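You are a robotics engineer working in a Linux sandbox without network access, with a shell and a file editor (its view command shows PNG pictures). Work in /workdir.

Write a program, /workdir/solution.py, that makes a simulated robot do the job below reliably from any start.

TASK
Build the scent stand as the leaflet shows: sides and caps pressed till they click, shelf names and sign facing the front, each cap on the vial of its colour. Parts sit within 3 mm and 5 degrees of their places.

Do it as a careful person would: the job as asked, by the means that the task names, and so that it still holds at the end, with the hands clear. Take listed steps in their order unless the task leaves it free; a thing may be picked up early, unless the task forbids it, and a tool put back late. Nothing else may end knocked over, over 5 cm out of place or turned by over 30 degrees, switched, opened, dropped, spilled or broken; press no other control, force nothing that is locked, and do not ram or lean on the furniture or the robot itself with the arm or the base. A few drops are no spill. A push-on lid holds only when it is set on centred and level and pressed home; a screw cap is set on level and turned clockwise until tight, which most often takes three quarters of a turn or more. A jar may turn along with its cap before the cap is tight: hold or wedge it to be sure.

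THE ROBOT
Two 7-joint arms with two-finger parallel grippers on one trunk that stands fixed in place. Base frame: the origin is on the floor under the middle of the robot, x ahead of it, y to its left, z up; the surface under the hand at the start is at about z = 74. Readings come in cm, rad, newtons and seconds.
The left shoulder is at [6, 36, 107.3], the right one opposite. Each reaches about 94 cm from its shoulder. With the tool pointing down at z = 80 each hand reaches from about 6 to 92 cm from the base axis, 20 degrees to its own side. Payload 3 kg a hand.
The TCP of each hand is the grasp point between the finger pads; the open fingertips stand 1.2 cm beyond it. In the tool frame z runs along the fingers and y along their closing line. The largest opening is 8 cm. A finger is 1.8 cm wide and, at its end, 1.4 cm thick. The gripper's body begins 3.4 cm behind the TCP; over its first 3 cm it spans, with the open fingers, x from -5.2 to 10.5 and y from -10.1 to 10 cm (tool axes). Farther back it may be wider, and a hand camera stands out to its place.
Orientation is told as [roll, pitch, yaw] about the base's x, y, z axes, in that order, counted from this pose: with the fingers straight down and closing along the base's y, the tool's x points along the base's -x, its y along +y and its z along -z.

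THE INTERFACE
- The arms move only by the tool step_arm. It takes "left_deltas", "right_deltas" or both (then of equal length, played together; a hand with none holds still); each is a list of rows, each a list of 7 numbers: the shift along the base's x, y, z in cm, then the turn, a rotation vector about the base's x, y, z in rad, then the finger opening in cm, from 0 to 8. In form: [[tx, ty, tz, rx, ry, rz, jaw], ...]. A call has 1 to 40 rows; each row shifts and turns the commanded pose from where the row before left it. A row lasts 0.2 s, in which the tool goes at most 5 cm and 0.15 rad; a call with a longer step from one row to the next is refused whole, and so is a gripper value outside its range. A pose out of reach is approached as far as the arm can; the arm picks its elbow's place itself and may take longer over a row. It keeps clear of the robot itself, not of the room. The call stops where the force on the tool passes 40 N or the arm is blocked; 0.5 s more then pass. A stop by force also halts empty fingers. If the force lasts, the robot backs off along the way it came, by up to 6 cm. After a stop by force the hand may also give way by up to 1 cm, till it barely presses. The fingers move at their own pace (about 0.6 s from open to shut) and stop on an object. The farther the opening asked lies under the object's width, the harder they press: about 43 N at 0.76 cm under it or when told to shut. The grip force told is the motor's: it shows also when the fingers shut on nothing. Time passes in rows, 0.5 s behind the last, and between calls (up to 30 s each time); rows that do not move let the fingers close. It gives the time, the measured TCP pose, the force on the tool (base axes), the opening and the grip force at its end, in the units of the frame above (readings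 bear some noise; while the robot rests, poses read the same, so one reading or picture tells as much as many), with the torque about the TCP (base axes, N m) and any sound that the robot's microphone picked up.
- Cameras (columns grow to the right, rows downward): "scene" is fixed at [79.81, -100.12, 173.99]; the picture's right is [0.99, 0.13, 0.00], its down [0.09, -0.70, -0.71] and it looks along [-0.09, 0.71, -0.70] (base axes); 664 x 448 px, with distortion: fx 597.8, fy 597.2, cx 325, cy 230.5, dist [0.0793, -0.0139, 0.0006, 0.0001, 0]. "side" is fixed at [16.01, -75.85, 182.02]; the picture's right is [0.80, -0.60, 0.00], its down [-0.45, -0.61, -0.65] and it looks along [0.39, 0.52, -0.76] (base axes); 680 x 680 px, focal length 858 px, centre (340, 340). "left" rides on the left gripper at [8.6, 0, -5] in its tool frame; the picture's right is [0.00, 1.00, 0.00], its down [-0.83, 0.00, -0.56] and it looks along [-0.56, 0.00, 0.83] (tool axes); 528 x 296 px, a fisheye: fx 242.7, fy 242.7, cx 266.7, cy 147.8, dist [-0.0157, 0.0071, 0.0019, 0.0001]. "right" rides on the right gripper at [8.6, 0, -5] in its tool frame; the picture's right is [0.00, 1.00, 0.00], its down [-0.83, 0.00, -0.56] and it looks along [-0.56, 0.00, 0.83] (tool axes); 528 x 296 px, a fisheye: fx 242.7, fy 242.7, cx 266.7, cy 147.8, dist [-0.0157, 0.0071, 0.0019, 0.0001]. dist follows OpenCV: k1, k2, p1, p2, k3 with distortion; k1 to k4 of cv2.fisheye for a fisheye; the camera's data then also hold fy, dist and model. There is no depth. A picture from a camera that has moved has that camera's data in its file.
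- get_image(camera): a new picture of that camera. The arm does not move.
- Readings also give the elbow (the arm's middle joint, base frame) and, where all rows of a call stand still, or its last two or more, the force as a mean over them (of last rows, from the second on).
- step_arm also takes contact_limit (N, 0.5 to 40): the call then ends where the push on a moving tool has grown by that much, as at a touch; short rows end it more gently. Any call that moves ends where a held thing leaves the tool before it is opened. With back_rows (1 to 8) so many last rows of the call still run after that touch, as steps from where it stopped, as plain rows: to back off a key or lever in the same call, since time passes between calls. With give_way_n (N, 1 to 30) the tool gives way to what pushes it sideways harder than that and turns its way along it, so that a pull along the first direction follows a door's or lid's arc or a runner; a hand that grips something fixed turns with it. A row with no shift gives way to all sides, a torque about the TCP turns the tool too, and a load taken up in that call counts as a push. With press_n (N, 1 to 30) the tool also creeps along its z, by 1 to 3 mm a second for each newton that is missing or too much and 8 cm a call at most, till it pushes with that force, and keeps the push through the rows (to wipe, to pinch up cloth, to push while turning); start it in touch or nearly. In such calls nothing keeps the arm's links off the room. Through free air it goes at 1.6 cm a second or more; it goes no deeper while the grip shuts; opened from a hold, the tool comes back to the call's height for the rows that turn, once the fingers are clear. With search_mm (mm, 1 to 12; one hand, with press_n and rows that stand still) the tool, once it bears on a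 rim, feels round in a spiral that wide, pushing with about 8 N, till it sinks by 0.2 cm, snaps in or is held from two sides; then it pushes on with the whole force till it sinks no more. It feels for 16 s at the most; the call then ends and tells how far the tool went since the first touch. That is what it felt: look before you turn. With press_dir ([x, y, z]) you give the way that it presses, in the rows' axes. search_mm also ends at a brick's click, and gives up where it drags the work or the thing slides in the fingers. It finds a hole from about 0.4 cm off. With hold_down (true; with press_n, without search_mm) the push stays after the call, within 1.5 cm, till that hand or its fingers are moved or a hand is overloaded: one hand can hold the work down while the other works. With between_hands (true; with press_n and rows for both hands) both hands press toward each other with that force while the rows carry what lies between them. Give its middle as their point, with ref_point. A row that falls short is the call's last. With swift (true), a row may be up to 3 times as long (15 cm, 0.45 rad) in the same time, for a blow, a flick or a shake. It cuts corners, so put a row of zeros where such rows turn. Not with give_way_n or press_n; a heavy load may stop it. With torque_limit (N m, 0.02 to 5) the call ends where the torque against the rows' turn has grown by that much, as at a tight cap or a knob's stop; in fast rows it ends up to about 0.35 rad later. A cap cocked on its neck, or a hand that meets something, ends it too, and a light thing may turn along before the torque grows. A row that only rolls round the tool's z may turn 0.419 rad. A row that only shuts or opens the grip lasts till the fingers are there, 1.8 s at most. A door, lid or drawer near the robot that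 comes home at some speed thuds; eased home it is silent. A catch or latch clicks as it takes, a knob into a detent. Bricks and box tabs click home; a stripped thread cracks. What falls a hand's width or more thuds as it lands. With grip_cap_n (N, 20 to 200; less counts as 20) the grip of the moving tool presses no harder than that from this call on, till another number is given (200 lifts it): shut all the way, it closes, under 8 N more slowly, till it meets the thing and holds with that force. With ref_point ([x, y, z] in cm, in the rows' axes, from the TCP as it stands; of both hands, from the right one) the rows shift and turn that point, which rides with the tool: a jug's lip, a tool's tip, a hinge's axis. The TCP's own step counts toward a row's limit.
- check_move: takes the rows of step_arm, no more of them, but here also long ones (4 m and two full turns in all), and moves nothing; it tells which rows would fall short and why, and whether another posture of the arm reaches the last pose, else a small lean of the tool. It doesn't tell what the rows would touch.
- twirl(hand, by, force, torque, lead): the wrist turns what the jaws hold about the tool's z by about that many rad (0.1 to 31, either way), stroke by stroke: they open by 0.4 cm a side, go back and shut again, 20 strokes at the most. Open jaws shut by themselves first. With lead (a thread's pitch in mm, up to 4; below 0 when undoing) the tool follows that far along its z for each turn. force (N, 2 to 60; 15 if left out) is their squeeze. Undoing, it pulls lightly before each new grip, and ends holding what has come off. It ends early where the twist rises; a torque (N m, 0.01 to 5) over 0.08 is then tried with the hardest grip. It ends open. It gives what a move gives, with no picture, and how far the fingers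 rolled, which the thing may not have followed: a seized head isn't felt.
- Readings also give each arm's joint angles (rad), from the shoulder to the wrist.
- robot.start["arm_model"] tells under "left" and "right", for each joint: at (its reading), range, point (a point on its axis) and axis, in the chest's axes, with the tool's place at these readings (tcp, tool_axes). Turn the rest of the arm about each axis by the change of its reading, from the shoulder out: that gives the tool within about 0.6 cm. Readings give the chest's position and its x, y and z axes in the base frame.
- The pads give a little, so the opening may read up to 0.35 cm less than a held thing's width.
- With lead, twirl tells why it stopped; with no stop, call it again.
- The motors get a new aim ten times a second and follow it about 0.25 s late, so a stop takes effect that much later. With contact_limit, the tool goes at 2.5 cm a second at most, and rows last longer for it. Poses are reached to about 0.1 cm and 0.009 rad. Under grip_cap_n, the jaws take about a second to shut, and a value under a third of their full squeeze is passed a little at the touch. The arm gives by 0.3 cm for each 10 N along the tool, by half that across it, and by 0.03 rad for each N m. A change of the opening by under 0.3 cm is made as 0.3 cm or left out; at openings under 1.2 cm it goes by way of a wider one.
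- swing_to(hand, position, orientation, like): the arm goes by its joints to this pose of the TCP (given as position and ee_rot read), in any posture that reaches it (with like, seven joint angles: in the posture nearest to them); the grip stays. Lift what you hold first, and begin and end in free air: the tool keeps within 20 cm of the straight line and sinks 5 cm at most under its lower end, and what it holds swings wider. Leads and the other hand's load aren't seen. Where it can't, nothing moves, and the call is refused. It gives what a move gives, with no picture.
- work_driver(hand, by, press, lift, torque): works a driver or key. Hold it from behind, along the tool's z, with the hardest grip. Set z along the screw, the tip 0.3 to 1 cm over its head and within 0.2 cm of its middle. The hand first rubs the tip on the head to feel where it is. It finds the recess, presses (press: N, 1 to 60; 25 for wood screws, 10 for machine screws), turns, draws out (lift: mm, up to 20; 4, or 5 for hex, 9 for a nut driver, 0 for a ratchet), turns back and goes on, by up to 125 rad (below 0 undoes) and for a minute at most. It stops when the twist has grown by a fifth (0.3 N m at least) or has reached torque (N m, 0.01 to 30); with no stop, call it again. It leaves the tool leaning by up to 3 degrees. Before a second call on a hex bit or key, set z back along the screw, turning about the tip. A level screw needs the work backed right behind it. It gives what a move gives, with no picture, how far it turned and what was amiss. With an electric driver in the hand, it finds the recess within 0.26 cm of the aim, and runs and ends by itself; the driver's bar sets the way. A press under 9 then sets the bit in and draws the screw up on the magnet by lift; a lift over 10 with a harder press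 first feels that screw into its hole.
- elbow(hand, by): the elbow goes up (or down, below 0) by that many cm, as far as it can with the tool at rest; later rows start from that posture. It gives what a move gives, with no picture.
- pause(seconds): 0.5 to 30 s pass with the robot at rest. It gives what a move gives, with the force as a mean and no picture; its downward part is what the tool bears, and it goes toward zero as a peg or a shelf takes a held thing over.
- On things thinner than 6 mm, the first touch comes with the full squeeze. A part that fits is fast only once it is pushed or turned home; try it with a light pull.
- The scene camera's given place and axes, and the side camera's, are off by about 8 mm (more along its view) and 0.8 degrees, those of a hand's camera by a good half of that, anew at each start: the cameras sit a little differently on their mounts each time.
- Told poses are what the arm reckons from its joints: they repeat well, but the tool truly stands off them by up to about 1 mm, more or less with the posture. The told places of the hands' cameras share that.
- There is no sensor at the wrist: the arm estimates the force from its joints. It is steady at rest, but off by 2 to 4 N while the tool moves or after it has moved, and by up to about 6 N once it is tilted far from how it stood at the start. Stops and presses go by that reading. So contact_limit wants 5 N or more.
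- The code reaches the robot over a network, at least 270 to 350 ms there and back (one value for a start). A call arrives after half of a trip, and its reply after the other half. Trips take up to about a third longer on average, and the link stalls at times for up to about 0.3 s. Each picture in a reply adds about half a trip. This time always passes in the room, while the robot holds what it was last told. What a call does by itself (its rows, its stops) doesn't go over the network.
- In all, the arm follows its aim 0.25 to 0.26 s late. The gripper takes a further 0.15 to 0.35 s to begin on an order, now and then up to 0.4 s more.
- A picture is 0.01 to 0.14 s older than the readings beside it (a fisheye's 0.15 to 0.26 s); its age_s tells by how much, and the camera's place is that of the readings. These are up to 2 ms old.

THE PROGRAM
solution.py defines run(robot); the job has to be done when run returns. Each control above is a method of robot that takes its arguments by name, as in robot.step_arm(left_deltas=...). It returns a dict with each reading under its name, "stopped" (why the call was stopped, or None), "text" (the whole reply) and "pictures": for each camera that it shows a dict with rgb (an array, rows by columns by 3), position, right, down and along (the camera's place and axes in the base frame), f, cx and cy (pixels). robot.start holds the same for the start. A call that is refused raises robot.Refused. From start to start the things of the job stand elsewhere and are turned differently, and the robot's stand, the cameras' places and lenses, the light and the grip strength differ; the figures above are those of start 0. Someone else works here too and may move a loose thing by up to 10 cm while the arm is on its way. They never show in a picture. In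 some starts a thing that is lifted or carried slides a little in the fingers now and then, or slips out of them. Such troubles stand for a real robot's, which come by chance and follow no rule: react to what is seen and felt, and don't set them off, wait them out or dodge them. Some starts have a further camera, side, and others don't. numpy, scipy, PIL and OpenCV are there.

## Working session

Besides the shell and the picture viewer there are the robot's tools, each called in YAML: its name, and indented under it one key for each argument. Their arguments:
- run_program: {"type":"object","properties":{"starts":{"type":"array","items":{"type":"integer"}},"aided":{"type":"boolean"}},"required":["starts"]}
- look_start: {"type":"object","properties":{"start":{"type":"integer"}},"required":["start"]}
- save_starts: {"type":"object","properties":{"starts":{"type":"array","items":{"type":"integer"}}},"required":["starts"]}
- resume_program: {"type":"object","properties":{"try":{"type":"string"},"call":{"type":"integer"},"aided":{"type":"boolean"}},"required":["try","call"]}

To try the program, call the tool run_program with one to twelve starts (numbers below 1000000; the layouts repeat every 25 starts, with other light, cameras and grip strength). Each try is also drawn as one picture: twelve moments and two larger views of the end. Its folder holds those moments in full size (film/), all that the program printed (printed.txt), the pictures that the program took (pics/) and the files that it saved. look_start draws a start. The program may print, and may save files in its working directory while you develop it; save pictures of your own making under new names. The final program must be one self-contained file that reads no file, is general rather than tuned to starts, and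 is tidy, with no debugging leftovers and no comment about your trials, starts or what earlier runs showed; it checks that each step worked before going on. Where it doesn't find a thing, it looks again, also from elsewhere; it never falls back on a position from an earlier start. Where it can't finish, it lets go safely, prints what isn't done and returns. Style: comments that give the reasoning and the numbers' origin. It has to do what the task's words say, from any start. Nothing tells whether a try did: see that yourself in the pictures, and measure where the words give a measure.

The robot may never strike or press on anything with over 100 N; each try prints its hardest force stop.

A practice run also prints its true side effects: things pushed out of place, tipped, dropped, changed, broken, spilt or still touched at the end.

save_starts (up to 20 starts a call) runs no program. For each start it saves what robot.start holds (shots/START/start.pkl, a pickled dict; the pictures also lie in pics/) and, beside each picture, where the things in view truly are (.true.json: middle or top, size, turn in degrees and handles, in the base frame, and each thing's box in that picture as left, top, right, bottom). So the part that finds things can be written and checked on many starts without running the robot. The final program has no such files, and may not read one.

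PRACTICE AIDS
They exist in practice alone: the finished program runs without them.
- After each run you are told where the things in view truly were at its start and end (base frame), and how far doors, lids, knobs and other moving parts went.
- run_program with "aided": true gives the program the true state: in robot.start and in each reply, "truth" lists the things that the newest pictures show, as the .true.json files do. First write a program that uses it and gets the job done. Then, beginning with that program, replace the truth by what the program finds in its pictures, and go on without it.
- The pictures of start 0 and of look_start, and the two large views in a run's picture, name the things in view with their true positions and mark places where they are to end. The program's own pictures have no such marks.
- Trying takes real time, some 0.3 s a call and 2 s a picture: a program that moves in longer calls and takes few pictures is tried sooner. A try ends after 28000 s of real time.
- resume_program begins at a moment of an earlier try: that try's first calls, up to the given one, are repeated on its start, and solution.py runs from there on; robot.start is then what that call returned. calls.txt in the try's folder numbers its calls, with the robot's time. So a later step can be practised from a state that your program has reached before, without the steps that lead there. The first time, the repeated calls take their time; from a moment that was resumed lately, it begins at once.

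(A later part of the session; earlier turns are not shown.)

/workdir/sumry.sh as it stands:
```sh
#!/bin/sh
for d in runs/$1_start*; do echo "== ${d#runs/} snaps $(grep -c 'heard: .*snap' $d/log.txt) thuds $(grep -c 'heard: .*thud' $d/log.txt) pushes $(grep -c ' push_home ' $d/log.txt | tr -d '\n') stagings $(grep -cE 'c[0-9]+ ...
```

run_program:
  starts: [200,201,202,203,204,205,206,207,208,209,210,211]

```text
start 200: the program ran to its end; ended at 940 s after 401 calls; force stops 0; side effects: none; picture: runs/034_start200/film.png
truly, at the start (base frame, cm): stand board middle [69.0, -7.9, 74.9], turned -90.0 degrees; brown shelf middle [72.7, 15.9, 74.9], turned -6.0 degrees; orange vial middle [84.2, -35.1, 76.9], turned 39.0 degrees; blue vial middle [73.8, -29.5, 76.9], turned -98.0 degrees; pink shelf middle [84.4, -8.1, 74.9], turned -81.0 degrees; red vial middle [73.8, -41.8, 76.9], turned 14.0 degrees; purple vial middle [82.8, -45.2, 76.9], turned -31.0 degrees; cream shelf middle [72.7, 7.6, 74.9], turned -1.0 degrees; yellow vial middle [75.3, -35.4, 76.9], turned -23.0 degrees; green vial middle [85.4, -29.1, 76.9], turned 17.0 degrees; name board middle [77.7, -23.2, 76.1], turned 175.0 degrees; stepped side middle [64.4, 29.9, 82.5], turned -90.0 degrees; stepped side middle [64.4, 23.9, 82.5], turned -90.0 degrees; orange cap middle [49.9, -28.2, 74.9], turned -100.0 degrees; blue cap middle [68.6, -42.3, 74.9], turned -96.0 degrees; red cap middle [67.7, -29.6, 74.9], turned 60.0 degrees
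truly, at the end (base frame, cm): stand board middle [69.0, -7.9, 74.9], turned -90.0 degrees; brown shelf middle [63.0, -8.0, 78.5], turned -90.0 degrees; orange vial middle [63.1, -4.1, 81.3], turned 8.0 degrees; blue vial middle [63.1, -12.0, 81.3], turned -51.0 degrees; pink shelf middle [68.2, -8.0, 81.5], turned -90.0 degrees; red vial middle [68.3, -3.9, 84.3], turned 92.0 degrees; purple vial middle [68.3, -12.0, 84.3], turned -22.0 degrees; cream shelf middle [73.4, -7.9, 84.5], turned -90.0 degrees; yellow vial middle [73.5, -4.0, 87.3], turned -137.0 degrees; green vial middle [73.5, -12.0, 87.3], turned -35.0 degrees; name board middle [76.9, -7.9, 91.4], turned -90.0 degrees; stepped side middle [69.1, -16.4, 82.7], turned -90.0 degrees; stepped side middle [69.0, 0.6, 82.7], turned -89.0 degrees; orange cap middle [63.1, -4.1, 83.8], turned -22.0 degrees; blue cap middle [63.1, -12.0, 83.8], turned -147.0 degrees; red cap middle [68.3, -3.9, 86.8], turned 10.0 degrees

start 201: the program ran to its end; ended at 1089 s after 434 calls; force stops 0; side effects: none; picture: runs/034_start201/film.png
truly, at the start (base frame, cm): stand board middle [70.0, -8.7, 74.9], turned -88.0 degrees; brown shelf middle [69.0, 18.7, 74.9], turned 4.0 degrees; orange vial middle [87.6, -35.9, 76.9], turned -21.0 degrees; blue vial middle [74.1, -27.8, 76.9], turned 8.0 degrees; pink shelf middle [87.3, -8.7, 74.9], turned -89.0 degrees; red vial middle [72.8, -41.1, 76.9], turned -14.0 degrees; purple vial middle [84.7, -45.0, 76.9], turned 16.0 degrees; cream shelf middle [78.9, 8.5, 74.9], turned -9.0 degrees; yellow vial middle [79.6, -38.8, 76.9], turned -11.0 degrees; green vial middle [85.7, -29.8, 76.9], turned 120.0 degrees; name board middle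 [72.0, -23.0, 76.1], turned -180.0 degrees; stepped side middle [78.4, 32.8, 82.5], turned -81.0 degrees; stepped side middle [79.4, 26.9, 82.5], turned -81.0 degrees; orange cap middle [51.8, -30.8, 74.9], turned -102.0 degrees; blue cap middle [56.3, -40.8, 74.9], turned -44.0 degrees; red cap middle [75.0, -33.2, 74.9], turned -61.0 degrees
truly, at the end (base frame, cm): stand board middle [70.0, -8.7, 74.9], turned -88.0 degrees; brown shelf middle [63.9, -8.9, 78.5], turned -87.0 degrees; orange vial middle [63.9, -4.9, 81.3], turned -10.0 degrees; blue vial middle [64.2, -12.9, 81.3], turned -113.0 degrees; pink shelf middle [69.1, -8.7, 81.5], turned -87.0 degrees; red vial middle [69.0, -4.7, 84.3], turned 46.0 degrees; purple vial middle [69.4, -12.7, 84.3], turned 27.0 degrees; cream shelf middle [74.3, -8.5, 84.5], turned -87.0 degrees; yellow vial middle [74.2, -4.6, 87.3], turned 67.0 degrees; green vial middle [74.6, -12.5, 87.3], turned 56.0 degrees; name board middle [77.7, -8.4, 91.4], turned -87.0 degrees; stepped side middle [70.4, -17.2, 82.7], turned -87.0 degrees; stepped side middle [69.6, -0.2, 82.7], turned -88.0 degrees; orange cap middle [63.9, -4.9, 83.8], turned 7.0 degrees; blue cap middle [64.2, -12.9, 83.8], turned -53.0 degrees; red cap middle [69.0, -4.7, 86.8], turned -10.0 degrees

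start 202: the program ran to its end; ended at 1065 s after 443 calls; force stops 0; side effects: none; picture: runs/034_start202/film.png
truly, at the start (base frame, cm): stand board middle [67.2, -3.0, 74.9], turned 161.0 degrees; brown shelf middle [71.6, 21.8, 74.9], turned -7.0 degrees; orange vial middle [86.9, -23.3, 76.9], turned -15.0 degrees; blue vial middle [72.1, -22.8, 76.9], turned 1.0 degrees; pink shelf middle [86.5, -5.1, 74.9], turned -90.0 degrees; red vial middle [80.8, -29.9, 76.9], turned 17.0 degrees; purple vial middle [91.9, -34.4, 76.9], turned 2.0 degrees; cream shelf middle [72.0, 13.3, 74.9], turned 0.0 degrees; yellow vial middle [74.5, -32.6, 76.9], turned -12.0 degrees; green vial middle [81.9, -24.7, 76.9], turned 3.0 degrees; name board middle [73.2, -18.8, 76.1], turned -180.0 degrees; stepped side middle [62.5, 36.8, 82.5], turned -104.0 degrees; stepped side middle [61.1, 31.0, 82.5], turned -104.0 degrees; orange cap middle [52.7, -32.0, 74.9], turned -154.0 degrees; blue cap middle [72.5, -41.7, 74.9], turned 102.0 degrees; red cap middle [66.8, -25.7, 74.9], turned -79.0 degrees
truly, at the end (base frame, cm): stand board middle [67.2, -3.0, 74.9], turned 161.0 degrees; brown shelf middle [69.2, 2.7, 78.5], turned 161.0 degrees; orange vial middle [73.1, 1.4, 81.3], turned 172.0 degrees; blue vial middle [65.5, 4.1, 81.3], turned 132.0 degrees; pink shelf middle [67.5, -2.1, 81.5], turned 161.0 degrees; red vial middle [71.4, -3.4, 84.3], turned 178.0 degrees; purple vial middle [63.8, -0.8, 84.3], turned -101.0 degrees; cream shelf middle [65.9, -7.0, 84.5], turned 161.0 degrees; yellow vial middle [69.7, -8.3, 87.3], turned 123.0 degrees; green vial middle [62.2, -5.7, 87.3], turned -179.0 degrees; name board middle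 [64.6, -10.4, 91.4], turned 161.0 degrees; stepped side middle [59.2, -0.2, 82.7], turned 161.0 degrees; stepped side middle [75.2, -5.8, 82.7], turned 161.0 degrees; orange cap middle [73.1, 1.4, 83.8], turned 139.0 degrees; blue cap middle [65.5, 4.1, 83.8], turned 170.0 degrees; red cap middle [71.4, -3.4, 86.8], turned 47.0 degrees

start 203: the program ran to its end; ended at 928 s after 408 calls; force stops 0; side effects: none; picture: runs/034_start203/film.png
truly, at the start (base frame, cm): stand board middle [71.0, -3.0, 74.9], turned -90.0 degrees; brown shelf middle [65.2, 21.0, 74.9], turned 5.0 degrees; orange vial middle [85.9, -27.3, 76.9], turned 62.0 degrees; blue vial middle [74.2, -23.7, 76.9], turned -35.0 degrees; pink shelf middle [85.0, -2.3, 74.9], turned -89.0 degrees; red vial middle [73.2, -37.0, 76.9], turned 157.0 degrees; purple vial middle [81.1, -40.3, 76.9], turned 18.0 degrees; cream shelf middle [74.9, 12.9, 74.9], turned 0.0 degrees; yellow vial middle [82.3, -32.4, 76.9], turned 5.0 degrees; green vial middle [73.5, -30.4, 76.9], turned -14.0 degrees; name board middle [75.4, -17.9, 76.1], turned 174.0 degrees; stepped side middle [73.7, 38.4, 82.5], turned -116.0 degrees; stepped side middle [71.1, 33.0, 82.5], turned -116.0 degrees; orange cap middle [53.3, -25.3, 74.9], turned -71.0 degrees; blue cap middle [62.3, -30.6, 74.9], turned -66.0 degrees; red cap middle [56.2, -14.1, 74.9], turned -109.0 degrees
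truly, at the end (base frame, cm): stand board middle [71.0, -2.9, 74.9], turned -90.0 degrees; brown shelf middle [64.9, -3.0, 78.5], turned -90.0 degrees; orange vial middle [64.9, 1.0, 81.3], turned 44.0 degrees; blue vial middle [64.9, -6.9, 81.3], turned -104.0 degrees; pink shelf middle [70.1, -3.0, 81.5], turned -90.0 degrees; red vial middle [70.2, 1.0, 84.3], turned -154.0 degrees; purple vial middle [70.2, -7.0, 84.3], turned 33.0 degrees; cream shelf middle [75.3, -3.0, 84.5], turned -90.0 degrees; yellow vial middle [75.4, 1.0, 87.3], turned 55.0 degrees; green vial middle [75.4, -7.0, 87.3], turned -141.0 degrees; name board middle [78.8, -3.0, 91.4], turned -90.0 degrees; stepped side middle [71.0, -11.4, 82.7], turned -90.0 degrees; stepped side middle [71.0, 5.6, 82.7], turned -90.0 degrees; orange cap middle [64.9, 1.0, 83.8], turned 157.0 degrees; blue cap middle [64.9, -6.9, 83.8], turned -95.0 degrees; red cap middle [70.2, 1.0, 86.8], turned -110.0 degrees

start 204: the program ran to its end; ended at 1454 s after 522 calls; force stops 0; side effects: none; picture: runs/034_start204/film.png
truly, at the start (base frame, cm): stand board middle [54.4, 7.3, 74.9], turned -92.0 degrees; brown shelf middle [67.7, 32.0, 74.9], turned 0.0 degrees; orange vial middle [77.1, -11.6, 76.9], turned 7.0 degrees; blue vial middle [64.3, -13.0, 76.9], turned 17.0 degrees; pink shelf middle [72.8, 3.0, 74.9], turned -83.0 degrees; red vial middle [75.6, -20.4, 76.9], turned 160.0 degrees; purple vial middle [83.8, -14.7, 76.9], turned -29.0 degrees; cream shelf middle [67.7, 24.6, 74.9], turned -2.0 degrees; yellow vial middle [63.1, -24.4, 76.9], turned -21.0 degrees; green vial middle [64.7, -18.6, 76.9], turned 25.0 degrees; name board middle [52.4, -8.0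, 76.1], turned -179.0 degrees; stepped side middle [68.1, 46.1, 82.5], turned -98.0 degrees; stepped side middle [67.2, 40.2, 82.5], turned -98.0 degrees; orange cap middle [45.9, -14.9, 74.9], turned -84.0 degrees; blue cap middle [51.5, -19.8, 74.9], turned -103.0 degrees; red cap middle [58.7, -13.8, 74.9], turned -72.0 degrees
truly, at the end (base frame, cm): stand board middle [54.4, 7.3, 74.9], turned -92.0 degrees; brown shelf middle [48.4, 7.4, 78.5], turned -92.0 degrees; orange vial middle [48.6, 11.4, 81.3], turned -96.0 degrees; blue vial middle [48.2, 3.4, 81.3], turned -66.0 degrees; pink shelf middle [53.6, 7.3, 81.5], turned -92.0 degrees; red vial middle [53.7, 11.3, 84.3], turned -164.0 degrees; purple vial middle [53.5, 3.3, 84.3], turned -66.0 degrees; cream shelf middle [58.8, 7.1, 84.5], turned -92.0 degrees; yellow vial middle [59.0, 11.1, 87.3], turned -141.0 degrees; green vial middle [58.7, 3.1, 87.3], turned -109.0 degrees; name board middle [62.2, 6.9, 91.4], turned -92.0 degrees; stepped side middle [54.1, -1.2, 82.7], turned -92.0 degrees; stepped side middle [54.8, 15.8, 82.7], turned -92.0 degrees; orange cap middle [48.6, 11.4, 83.8], turned 10.0 degrees; blue cap middle [48.2, 3.4, 83.8], turned 9.0 degrees; red cap middle [53.7, 11.3, 86.8], turned -137.0 degrees

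start 205: the program ran to its end; ended at 1011 s after 408 calls; force stops 0; side effects: none; picture: runs/034_start205/film.png
truly, at the start (base frame, cm): stand board middle [64.2, -6.6, 74.9], turned 177.0 degrees; brown shelf middle [74.2, 16.7, 74.9], turned -1.0 degrees; orange vial middle [85.7, -27.4, 76.9], turned 1.0 degrees; blue vial middle [73.4, -29.7, 76.9], turned 7.0 degrees; pink shelf middle [82.7, -9.4, 74.9], turned 106.0 degrees; red vial middle [68.7, -46.4, 76.9], turned 97.0 degrees; purple vial middle [75.8, -44.6, 76.9], turned -141.0 degrees; cream shelf middle [68.3, 7.6, 74.9], turned 0.0 degrees; yellow vial middle [78.5, -36.6, 76.9], turned 37.0 degrees; green vial middle [78.8, -31.0, 76.9], turned 11.0 degrees; name board middle [70.7, -24.7, 76.1], turned -179.0 degrees; stepped side middle [72.2, 32.3, 82.5], turned -97.0 degrees; stepped side middle [71.5, 26.3, 82.5], turned -97.0 degrees; orange cap middle [50.1, -25.7, 74.9], turned -107.0 degrees; blue cap middle [55.5, -31.0, 74.9], turned -72.0 degrees; red cap middle [66.1, -29.2, 74.9], turned -97.0 degrees
truly, at the end (base frame, cm): stand board middle [64.3, -6.6, 74.9], turned 177.0 degrees; brown shelf middle [64.7, -0.5, 78.5], turned 177.0 degrees; orange vial middle [68.8, -0.7, 81.3], turned 96.0 degrees; blue vial middle [60.8, -0.3, 81.3], turned 162.0 degrees; pink shelf middle [64.4, -5.7, 81.5], turned 176.0 degrees; red vial middle [68.5, -6.0, 84.3], turned 73.0 degrees; purple vial middle [60.5, -5.5, 84.3], turned -149.0 degrees; cream shelf middle [64.1, -11.0, 84.5], turned 177.0 degrees; yellow vial middle [68.2, -11.2, 87.3], turned -144.0 degrees; green vial middle [60.2, -10.7, 87.3], turned -156.0 degrees; name board middle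 [63.9, -14.4, 91.4], turned 177.0 degrees; stepped side middle [55.8, -6.1, 82.7], turned 177.0 degrees; stepped side middle [72.8, -7.1, 82.7], turned 177.0 degrees; orange cap middle [68.8, -0.7, 83.8], turned -91.0 degrees; blue cap middle [60.8, -0.3, 83.8], turned 91.0 degrees; red cap middle [68.5, -6.0, 86.8], turned 67.0 degrees

start 206: the program ran to its end; ended at 955 s after 398 calls; force stops 0; side effects: none; picture: runs/034_start206/film.png
truly, at the start (base frame, cm): stand board middle [55.4, 7.6, 74.9], turned -13.0 degrees; brown shelf middle [61.9, 31.1, 74.9], turned -7.0 degrees; orange vial middle [72.9, -21.7, 76.9], turned -6.0 degrees; blue vial middle [61.5, -13.4, 76.9], turned 6.0 degrees; pink shelf middle [73.3, 8.1, 74.9], turned -85.0 degrees; red vial middle [68.1, -19.5, 76.9], turned -6.0 degrees; purple vial middle [82.8, -19.2, 76.9], turned 16.0 degrees; cream shelf middle [62.0, 23.3, 74.9], turned 0.0 degrees; yellow vial middle [62.8, -19.3, 76.9], turned -158.0 degrees; green vial middle [75.0, -15.4, 76.9], turned -30.0 degrees; name board middle [67.2, -8.5, 76.1], turned -176.0 degrees; stepped side middle [53.1, 48.2, 82.5], turned -85.0 degrees; stepped side middle [53.6, 42.2, 82.5], turned -85.0 degrees; orange cap middle [42.6, -11.7, 74.9], turned -31.0 degrees; blue cap middle [68.1, -13.5, 74.9], turned -109.0 degrees; red cap middle [51.4, -8.9, 74.9], turned -72.0 degrees
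truly, at the end (base frame, cm): stand board middle [55.4, 7.6, 74.9], turned -13.0 degrees; brown shelf middle [54.1, 1.8, 78.5], turned -13.0 degrees; orange vial middle [50.2, 2.6, 81.3], turned 135.0 degrees; blue vial middle [58.0, 0.9, 81.3], turned 25.0 degrees; pink shelf middle [55.3, 6.8, 81.5], turned -13.0 degrees; red vial middle [51.4, 7.6, 84.3], turned -84.0 degrees; purple vial middle [59.2, 5.8, 84.3], turned 80.0 degrees; cream shelf middle [56.5, 11.8, 84.5], turned -14.0 degrees; yellow vial middle [52.7, 12.8, 87.3], turned -73.0 degrees; green vial middle [60.4, 10.8, 87.3], turned -49.0 degrees; name board middle [57.3, 15.2, 91.4], turned -14.0 degrees; stepped side middle [63.7, 5.7, 82.7], turned -13.0 degrees; stepped side middle [47.2, 9.6, 82.7], turned -13.0 degrees; orange cap middle [50.2, 2.6, 83.8], turned -123.0 degrees; blue cap middle [58.0, 0.9, 83.8], turned -107.0 degrees; red cap middle [51.4, 7.6, 86.8], turned -61.0 degrees

start 207: the program ran to its end; ended at 958 s after 401 calls; force stops 0; side effects: none; picture: runs/034_start207/film.png
truly, at the start (base frame, cm): stand board middle [61.2, -8.7, 74.9], turned -95.0 degrees; brown shelf middle [58.2, 16.7, 74.9], turned -9.0 degrees; orange vial middle [74.2, -33.9, 76.9], turned -18.0 degrees; blue vial middle [65.2, -28.1, 76.9], turned 5.0 degrees; pink shelf middle [76.5, -8.1, 74.9], turned -89.0 degrees; red vial middle [64.5, -43.2, 76.9], turned 0.0 degrees; purple vial middle [81.3, -33.0, 76.9], turned -16.0 degrees; cream shelf middle [63.6, 7.8, 74.9], turned 3.0 degrees; yellow vial middle [66.9, -36.2, 76.9], turned 9.0 degrees; green vial middle [71.0, -28.0, 76.9], turned 72.0 degrees; name board middle [62.0, -23.0, 76.1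], turned -180.0 degrees; stepped side middle [71.5, 31.0, 82.5], turned -88.0 degrees; stepped side middle [71.6, 25.0, 82.5], turned -88.0 degrees; orange cap middle [40.7, -27.8, 74.9], turned -64.0 degrees; blue cap middle [56.6, -43.0, 74.9], turned -77.0 degrees; red cap middle [56.9, -27.2, 74.9], turned 11.0 degrees
truly, at the end (base frame, cm): stand board middle [61.2, -8.7, 74.9], turned -95.0 degrees; brown shelf middle [55.0, -8.1, 78.5], turned -95.0 degrees; orange vial middle [55.4, -4.1, 81.3], turned -137.0 degrees; blue vial middle [54.7, -12.0, 81.3], turned -75.0 degrees; pink shelf middle [60.3, -8.6, 81.5], turned -95.0 degrees; red vial middle [60.7, -4.5, 84.3], turned -143.0 degrees; purple vial middle [60.0, -12.5, 84.3], turned -88.0 degrees; cream shelf middle [65.5, -9.1, 84.5], turned -95.0 degrees; yellow vial middle [65.9, -5.0, 87.3], turned -142.0 degrees; green vial middle [65.3, -13.1, 87.3], turned -17.0 degrees; name board middle [68.9, -9.4, 91.4], turned -95.0 degrees; stepped side middle [60.4, -17.1, 82.7], turned -95.0 degrees; stepped side middle [61.9, -0.2, 82.7], turned -95.0 degrees; orange cap middle [55.4, -4.1, 83.8], turned 17.0 degrees; blue cap middle [54.7, -12.0, 83.8], turned -35.0 degrees; red cap middle [60.7, -4.5, 86.8], turned -108.0 degrees

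start 208: the program did not end by itself; ended at 50 s after 22 calls; force stops 0; side effects: none; picture: runs/034_start208/film.png
truly, at the start (base frame, cm): stand board middle [69.3, -2.6, 74.9], turned -86.0 degrees; brown shelf middle [77.6, 19.9, 74.9], turned -2.0 degrees; orange vial middle [86.2, -25.9, 76.9], turned -148.0 degrees; blue vial middle [72.2, -24.6, 76.9], turned -1.0 degrees; pink shelf middle [85.2, -3.3, 74.9], turned -91.0 degrees; red vial middle [74.3, -41.2, 76.9], turned -35.0 degrees; purple vial middle [76.2, -35.4, 76.9], turned -20.0 degrees; cream shelf middle [72.0, 13.3, 74.9], turned 0.0 degrees; yellow vial middle [76.1, -30.4, 76.9], turned -3.0 degrees; green vial middle [80.0, -24.6, 76.9], turned -10.0 degrees; name board middle [73.7, -18.4, 76.1], turned 172.0 degrees; stepped side middle [63.6, 38.3, 82.5], turned -73.0 degrees; stepped side middle [65.4, 32.5, 82.5], turned -73.0 degrees; orange cap middle [58.2, -30.2, 74.9], turned -101.0 degrees; blue cap middle [51.9, -30.7, 74.9], turned 18.0 degrees; red cap middle [54.5, -21.1, 74.9], turned -106.0 degrees
truly, at the end (base frame, cm): stand board middle [69.3, -2.6, 74.9], turned -86.0 degrees; brown shelf middle [77.6, 19.9, 74.9], turned -2.0 degrees; orange vial middle [86.2, -25.9, 76.9], turned -148.0 degrees; blue vial middle [72.2, -24.6, 76.9], turned -1.0 degrees; pink shelf middle [85.2, -3.3, 74.9], turned -91.0 degrees; red vial middle [74.3, -41.2, 76.9], turned -35.0 degrees; purple vial middle [76.2, -35.4, 76.9], turned -20.0 degrees; cream shelf middle [72.0, 13.3, 74.9], turned 0.0 degrees; yellow vial middle [76.1, -30.4, 76.9], turned -3.0 degrees; green vial middle [80.0, -24.6, 76.9], turned -10.0 degrees; name board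 middle [73.7, -18.4, 76.1], turned 172.0 degrees; stepped side middle [63.6, 38.3, 82.5], turned -73.0 degrees; stepped side middle [65.4, 32.5, 82.5], turned -73.0 degrees; orange cap middle [58.2, -30.2, 74.9], turned -101.0 degrees; blue cap middle [51.9, -30.7, 74.9], turned 18.0 degrees; red cap middle [54.5, -21.1, 74.9], turned -106.0 degrees

start 209: the program ran to its end; ended at 1081 s after 451 calls; force stops 0; side effects: none; picture: runs/034_start209/film.png
truly, at the start (base frame, cm): stand board middle [61.8, -2.2, 74.9], turned -93.0 degrees; brown shelf middle [64.2, 22.6, 74.9], turned 11.0 degrees; orange vial middle [79.6, -31.0, 76.9], turned 16.0 degrees; blue vial middle [63.4, -23.4, 76.9], turned 2.0 degrees; pink shelf middle [77.5, -2.3, 74.9], turned -96.0 degrees; red vial middle [62.9, -36.4, 76.9], turned -7.0 degrees; purple vial middle [76.1, -24.6, 76.9], turned 154.0 degrees; cream shelf middle [58.8, 13.4, 74.9], turned -1.0 degrees; yellow vial middle [63.7, -30.9, 76.9], turned 10.0 degrees; green vial middle [69.5, -26.5, 76.9], turned 61.0 degrees; name board middle [62.0, -18.0, 76.1], turned -180.0 degrees; stepped side middle [69.4, 38.4, 82.5], turned -88.0 degrees; stepped side middle [69.6, 32.4, 82.5], turned -88.0 degrees; orange cap middle [43.8, -29.1, 74.9], turned -174.0 degrees; blue cap middle [69.8, -39.2, 74.9], turned -124.0 degrees; red cap middle [47.3, -12.5, 74.9], turned -78.0 degrees
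truly, at the end (base frame, cm): stand board middle [61.8, -2.2, 74.9], turned -93.0 degrees; brown shelf middle [55.7, -1.9, 78.5], turned -94.0 degrees; orange vial middle [56.0, 2.0, 81.3], turned -149.0 degrees; blue vial middle [55.4, -5.9, 81.3], turned -89.0 degrees; pink shelf middle [60.9, -2.1, 81.5], turned -93.0 degrees; red vial middle [61.2, 1.9, 84.3], turned -156.0 degrees; purple vial middle [60.8, -6.1, 84.3], turned 25.0 degrees; cream shelf middle [66.1, -2.5, 84.5], turned -94.0 degrees; yellow vial middle [66.4, 1.5, 87.3], turned -97.0 degrees; green vial middle [65.9, -6.6, 87.3], turned 176.0 degrees; name board middle [69.5, -2.7, 91.4], turned -94.0 degrees; stepped side middle [61.2, -10.7, 82.7], turned -93.0 degrees; stepped side middle [62.3, 6.3, 82.7], turned -93.0 degrees; orange cap middle [56.0, 2.0, 83.8], turned 43.0 degrees; blue cap middle [55.4, -5.9, 83.8], turned -147.0 degrees; red cap middle [61.2, 1.9, 86.8], turned -102.0 degrees

start 210: the program ran to its end; ended at 915 s after 377 calls; force stops 0; side effects: none; picture: runs/034_start210/film.png
truly, at the start (base frame, cm): stand board middle [67.0, -8.3, 74.9], turned -94.0 degrees; brown shelf middle [67.0, 16.0, 74.9], turned 2.0 degrees; orange vial middle [80.1, -36.1, 76.9], turned 15.0 degrees; blue vial middle [74.8, -28.7, 76.9], turned 16.0 degrees; pink shelf middle [84.2, -7.6, 74.9], turned -87.0 degrees; red vial middle [72.3, -40.3, 76.9], turned 13.0 degrees; purple vial middle [72.5, -47.7, 76.9], turned 103.0 degrees; cream shelf middle [71.9, 9.1, 74.9], turned 0.0 degrees; yellow vial middle [73.7, -35.1, 76.9], turned 6.0 degrees; green vial middle [85.8, -31.8, 76.9], turned -6.0 degrees; name board middle [77.2, -24.0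, 76.1], turned -179.0 degrees; stepped side middle [71.6, 31.5, 82.5], turned -127.0 degrees; stepped side middle [68.0, 26.7, 82.5], turned -127.0 degrees; orange cap middle [51.3, -31.5, 74.9], turned -77.0 degrees; blue cap middle [65.8, -43.7, 74.9], turned -103.0 degrees; red cap middle [56.4, -23.3, 74.9], turned -93.0 degrees
truly, at the end (base frame, cm): stand board middle [67.0, -8.3, 74.9], turned -95.0 degrees; brown shelf middle [60.9, -7.9, 78.5], turned -94.0 degrees; orange vial middle [61.3, -3.8, 81.3], turned -160.0 degrees; blue vial middle [60.6, -11.8, 81.3], turned 40.0 degrees; pink shelf middle [66.0, -8.2, 81.5], turned -94.0 degrees; red vial middle [66.4, -4.1, 84.3], turned 73.0 degrees; purple vial middle [65.8, -12.2, 84.3], turned 157.0 degrees; cream shelf middle [71.3, -8.6, 84.5], turned -95.0 degrees; yellow vial middle [71.7, -4.6, 87.3], turned 109.0 degrees; green vial middle [71.1, -12.6, 87.3], turned -60.0 degrees; name board middle [74.7, -9.0, 91.4], turned -94.0 degrees; stepped side middle [66.3, -16.8, 82.7], turned -94.0 degrees; stepped side middle [67.6, 0.2, 82.7], turned -95.0 degrees; orange cap middle [61.3, -3.8, 83.8], turned 67.0 degrees; blue cap middle [60.6, -11.8, 83.8], turned -61.0 degrees; red cap middle [66.4, -4.1, 86.8], turned 131.0 degrees

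start 211: the program ran to its end; ended at 1012 s after 411 calls; force stops 0; side effects: none; picture: runs/034_start211/film.png
truly, at the start (base frame, cm): stand board middle [62.2, 2.3, 74.9], turned -90.0 degrees; brown shelf middle [61.5, 26.0, 74.9], turned 0.0 degrees; orange vial middle [67.1, -13.3, 76.9], turned -38.0 degrees; blue vial middle [64.6, -20.1, 76.9], turned 57.0 degrees; pink shelf middle [76.3, 2.0, 74.9], turned -90.0 degrees; red vial middle [73.4, -26.3, 76.9], turned -19.0 degrees; purple vial middle [70.8, -34.0, 76.9], turned -11.0 degrees; cream shelf middle [60.0, 18.4, 74.9], turned 5.0 degrees; yellow vial middle [64.0, -28.3, 76.9], turned -16.0 degrees; green vial middle [75.1, -20.4, 76.9], turned 1.0 degrees; name board middle [51.7, -14.2, 76.1], turned -176.0 degrees; stepped side middle [56.1, 40.8, 82.5], turned -59.0 degrees; stepped side middle [59.2, 35.6, 82.5], turned -59.0 degrees; orange cap middle [42.3, -23.9, 74.9], turned -160.0 degrees; blue cap middle [62.4, -33.2, 74.9], turned -98.0 degrees; red cap middle [47.2, -7.5, 74.9], turned 52.0 degrees
truly, at the end (base frame, cm): stand board middle [62.2, 2.3, 74.9], turned -90.0 degrees; brown shelf middle [56.2, 2.3, 78.5], turned -90.0 degrees; orange vial middle [56.3, 6.2, 81.3], turned -146.0 degrees; blue vial middle [56.3, -1.7, 81.3], turned 10.0 degrees; pink shelf middle [61.4, 2.3, 81.5], turned -90.0 degrees; red vial middle [61.5, 6.2, 84.3], turned 34.0 degrees; purple vial middle [61.5, -1.8, 84.3], turned -136.0 degrees; cream shelf middle [66.5, 2.3, 84.5], turned -90.0 degrees; yellow vial middle [66.6, 6.4, 87.3], turned -110.0 degrees; green vial middle [66.6, -1.6, 87.3], turned -85.0 degrees; name board middle [70.0,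 2.2, 91.4], turned -90.0 degrees; stepped side middle [62.2, -6.2, 82.7], turned -90.0 degrees; stepped side middle [62.2, 10.8, 82.7], turned -90.0 degrees; orange cap middle [56.3, 6.2, 83.8], turned -171.0 degrees; blue cap middle [56.3, -1.7, 83.8], turned -73.0 degrees; red cap middle [61.5, 6.2, 86.8], turned 30.0 degrees
```

```bash
cd /workdir; ls -la runs/034_start208 | head -30; cat runs/034_start208/printed.txt | tail -20; echo ---; cat runs/034_start208/log.txt | tail; echo ---; tail -5 runs/034_start208/calls.txt | cut -c1-200; W=200 ./sumry.sh 034; free -m
```

```text
total 1464
drwxr-xr-x   4 agent agent    4096 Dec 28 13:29 .
drwxr-xr-x 136 agent agent    4096 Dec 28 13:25 ..
-rw-r--r--   1 agent agent     414 Jan  1  1970 calls.txt
drwxr-xr-x   2 agent agent    4096 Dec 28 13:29 film
-rw-r--r--   1 agent agent 1338222 Jan  1  1970 film.png
-rw-r--r--   1 agent agent      36 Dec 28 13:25 log.txt
drwxr-xr-x   2 agent agent    4096 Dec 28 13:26 pics
-rw-r--r--   1 agent agent       0 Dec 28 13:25 printed.txt
-rw-r--r--   1 agent agent  132855 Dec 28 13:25 solution.py
---
   0.0 c0 key 58.5
   0.0 c0 survey
---
18 38.0 s get_image
19 44.1 s step_arm
20 44.4 s get_image
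21 49.0 s step_arm
22 49.2 s get_image
== 034_start200 snaps 8 thuds 0 pushes 0 stagings 3 handovers 0 real 1316 s mounted 18
== 034_start201 snaps 8 thuds 0 pushes 0 stagings 3 handovers 0 real 1403 s mounted 18
 c41 !! take the right arm stopped in row 6 (right hand): the force on the tool changed by as much as was asked; the commanded pose now lies on the row's line, as far along as the tool got
== 034_start202 snaps 8 thuds 0 pushes 2 stagings 4 handovers 0 real 1379 s mounted 18
== 034_start203 snaps 8 thuds 0 pushes 0 stagings 3 handovers 0 real 1257 s mounted 18
== 034_start204 snaps 8 thuds 1 pushes 2 stagings 3 handovers 2 real 1654 s mounted 18
 c139 !! take the sign is not where it was
 c222 !! take the sign has slid in the fingers
 c264 !! set_down the sign slipped out of the fingers
== 034_start205 snaps 8 thuds 0 pushes 1 stagings 3 handovers 0 real 1381 s mounted 18
== 034_start206 snaps 8 thuds 0 pushes 2 stagings 1 handovers 0 real 1318 s mounted 18
== 034_start207 snaps 8 thuds 0 pushes 1 stagings 2 handovers 0 real 1326 s mounted 18
== 034_start208 snaps 0 thuds 0 pushes 0 stagings 0 handovers 0 
== 034_start209 snaps 8 thuds 0 pushes 1 stagings 3 handovers 0 real 1405 s mounted 18
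 c291 !! take the green vial has shifted in the fingers
== 034_start210 snaps 8 thuds 0 pushes 1 stagings 1 handovers 0 real 1254 s mounted 18
== 034_start211 snaps 8 thuds 0 pushes 2 stagings 2 handovers 0 real 1311 s mounted 18
               total        used        free      shared  buff/cache   available
Mem:            3984         309        3743          13         110        3675
Swap:              0           0           0
```

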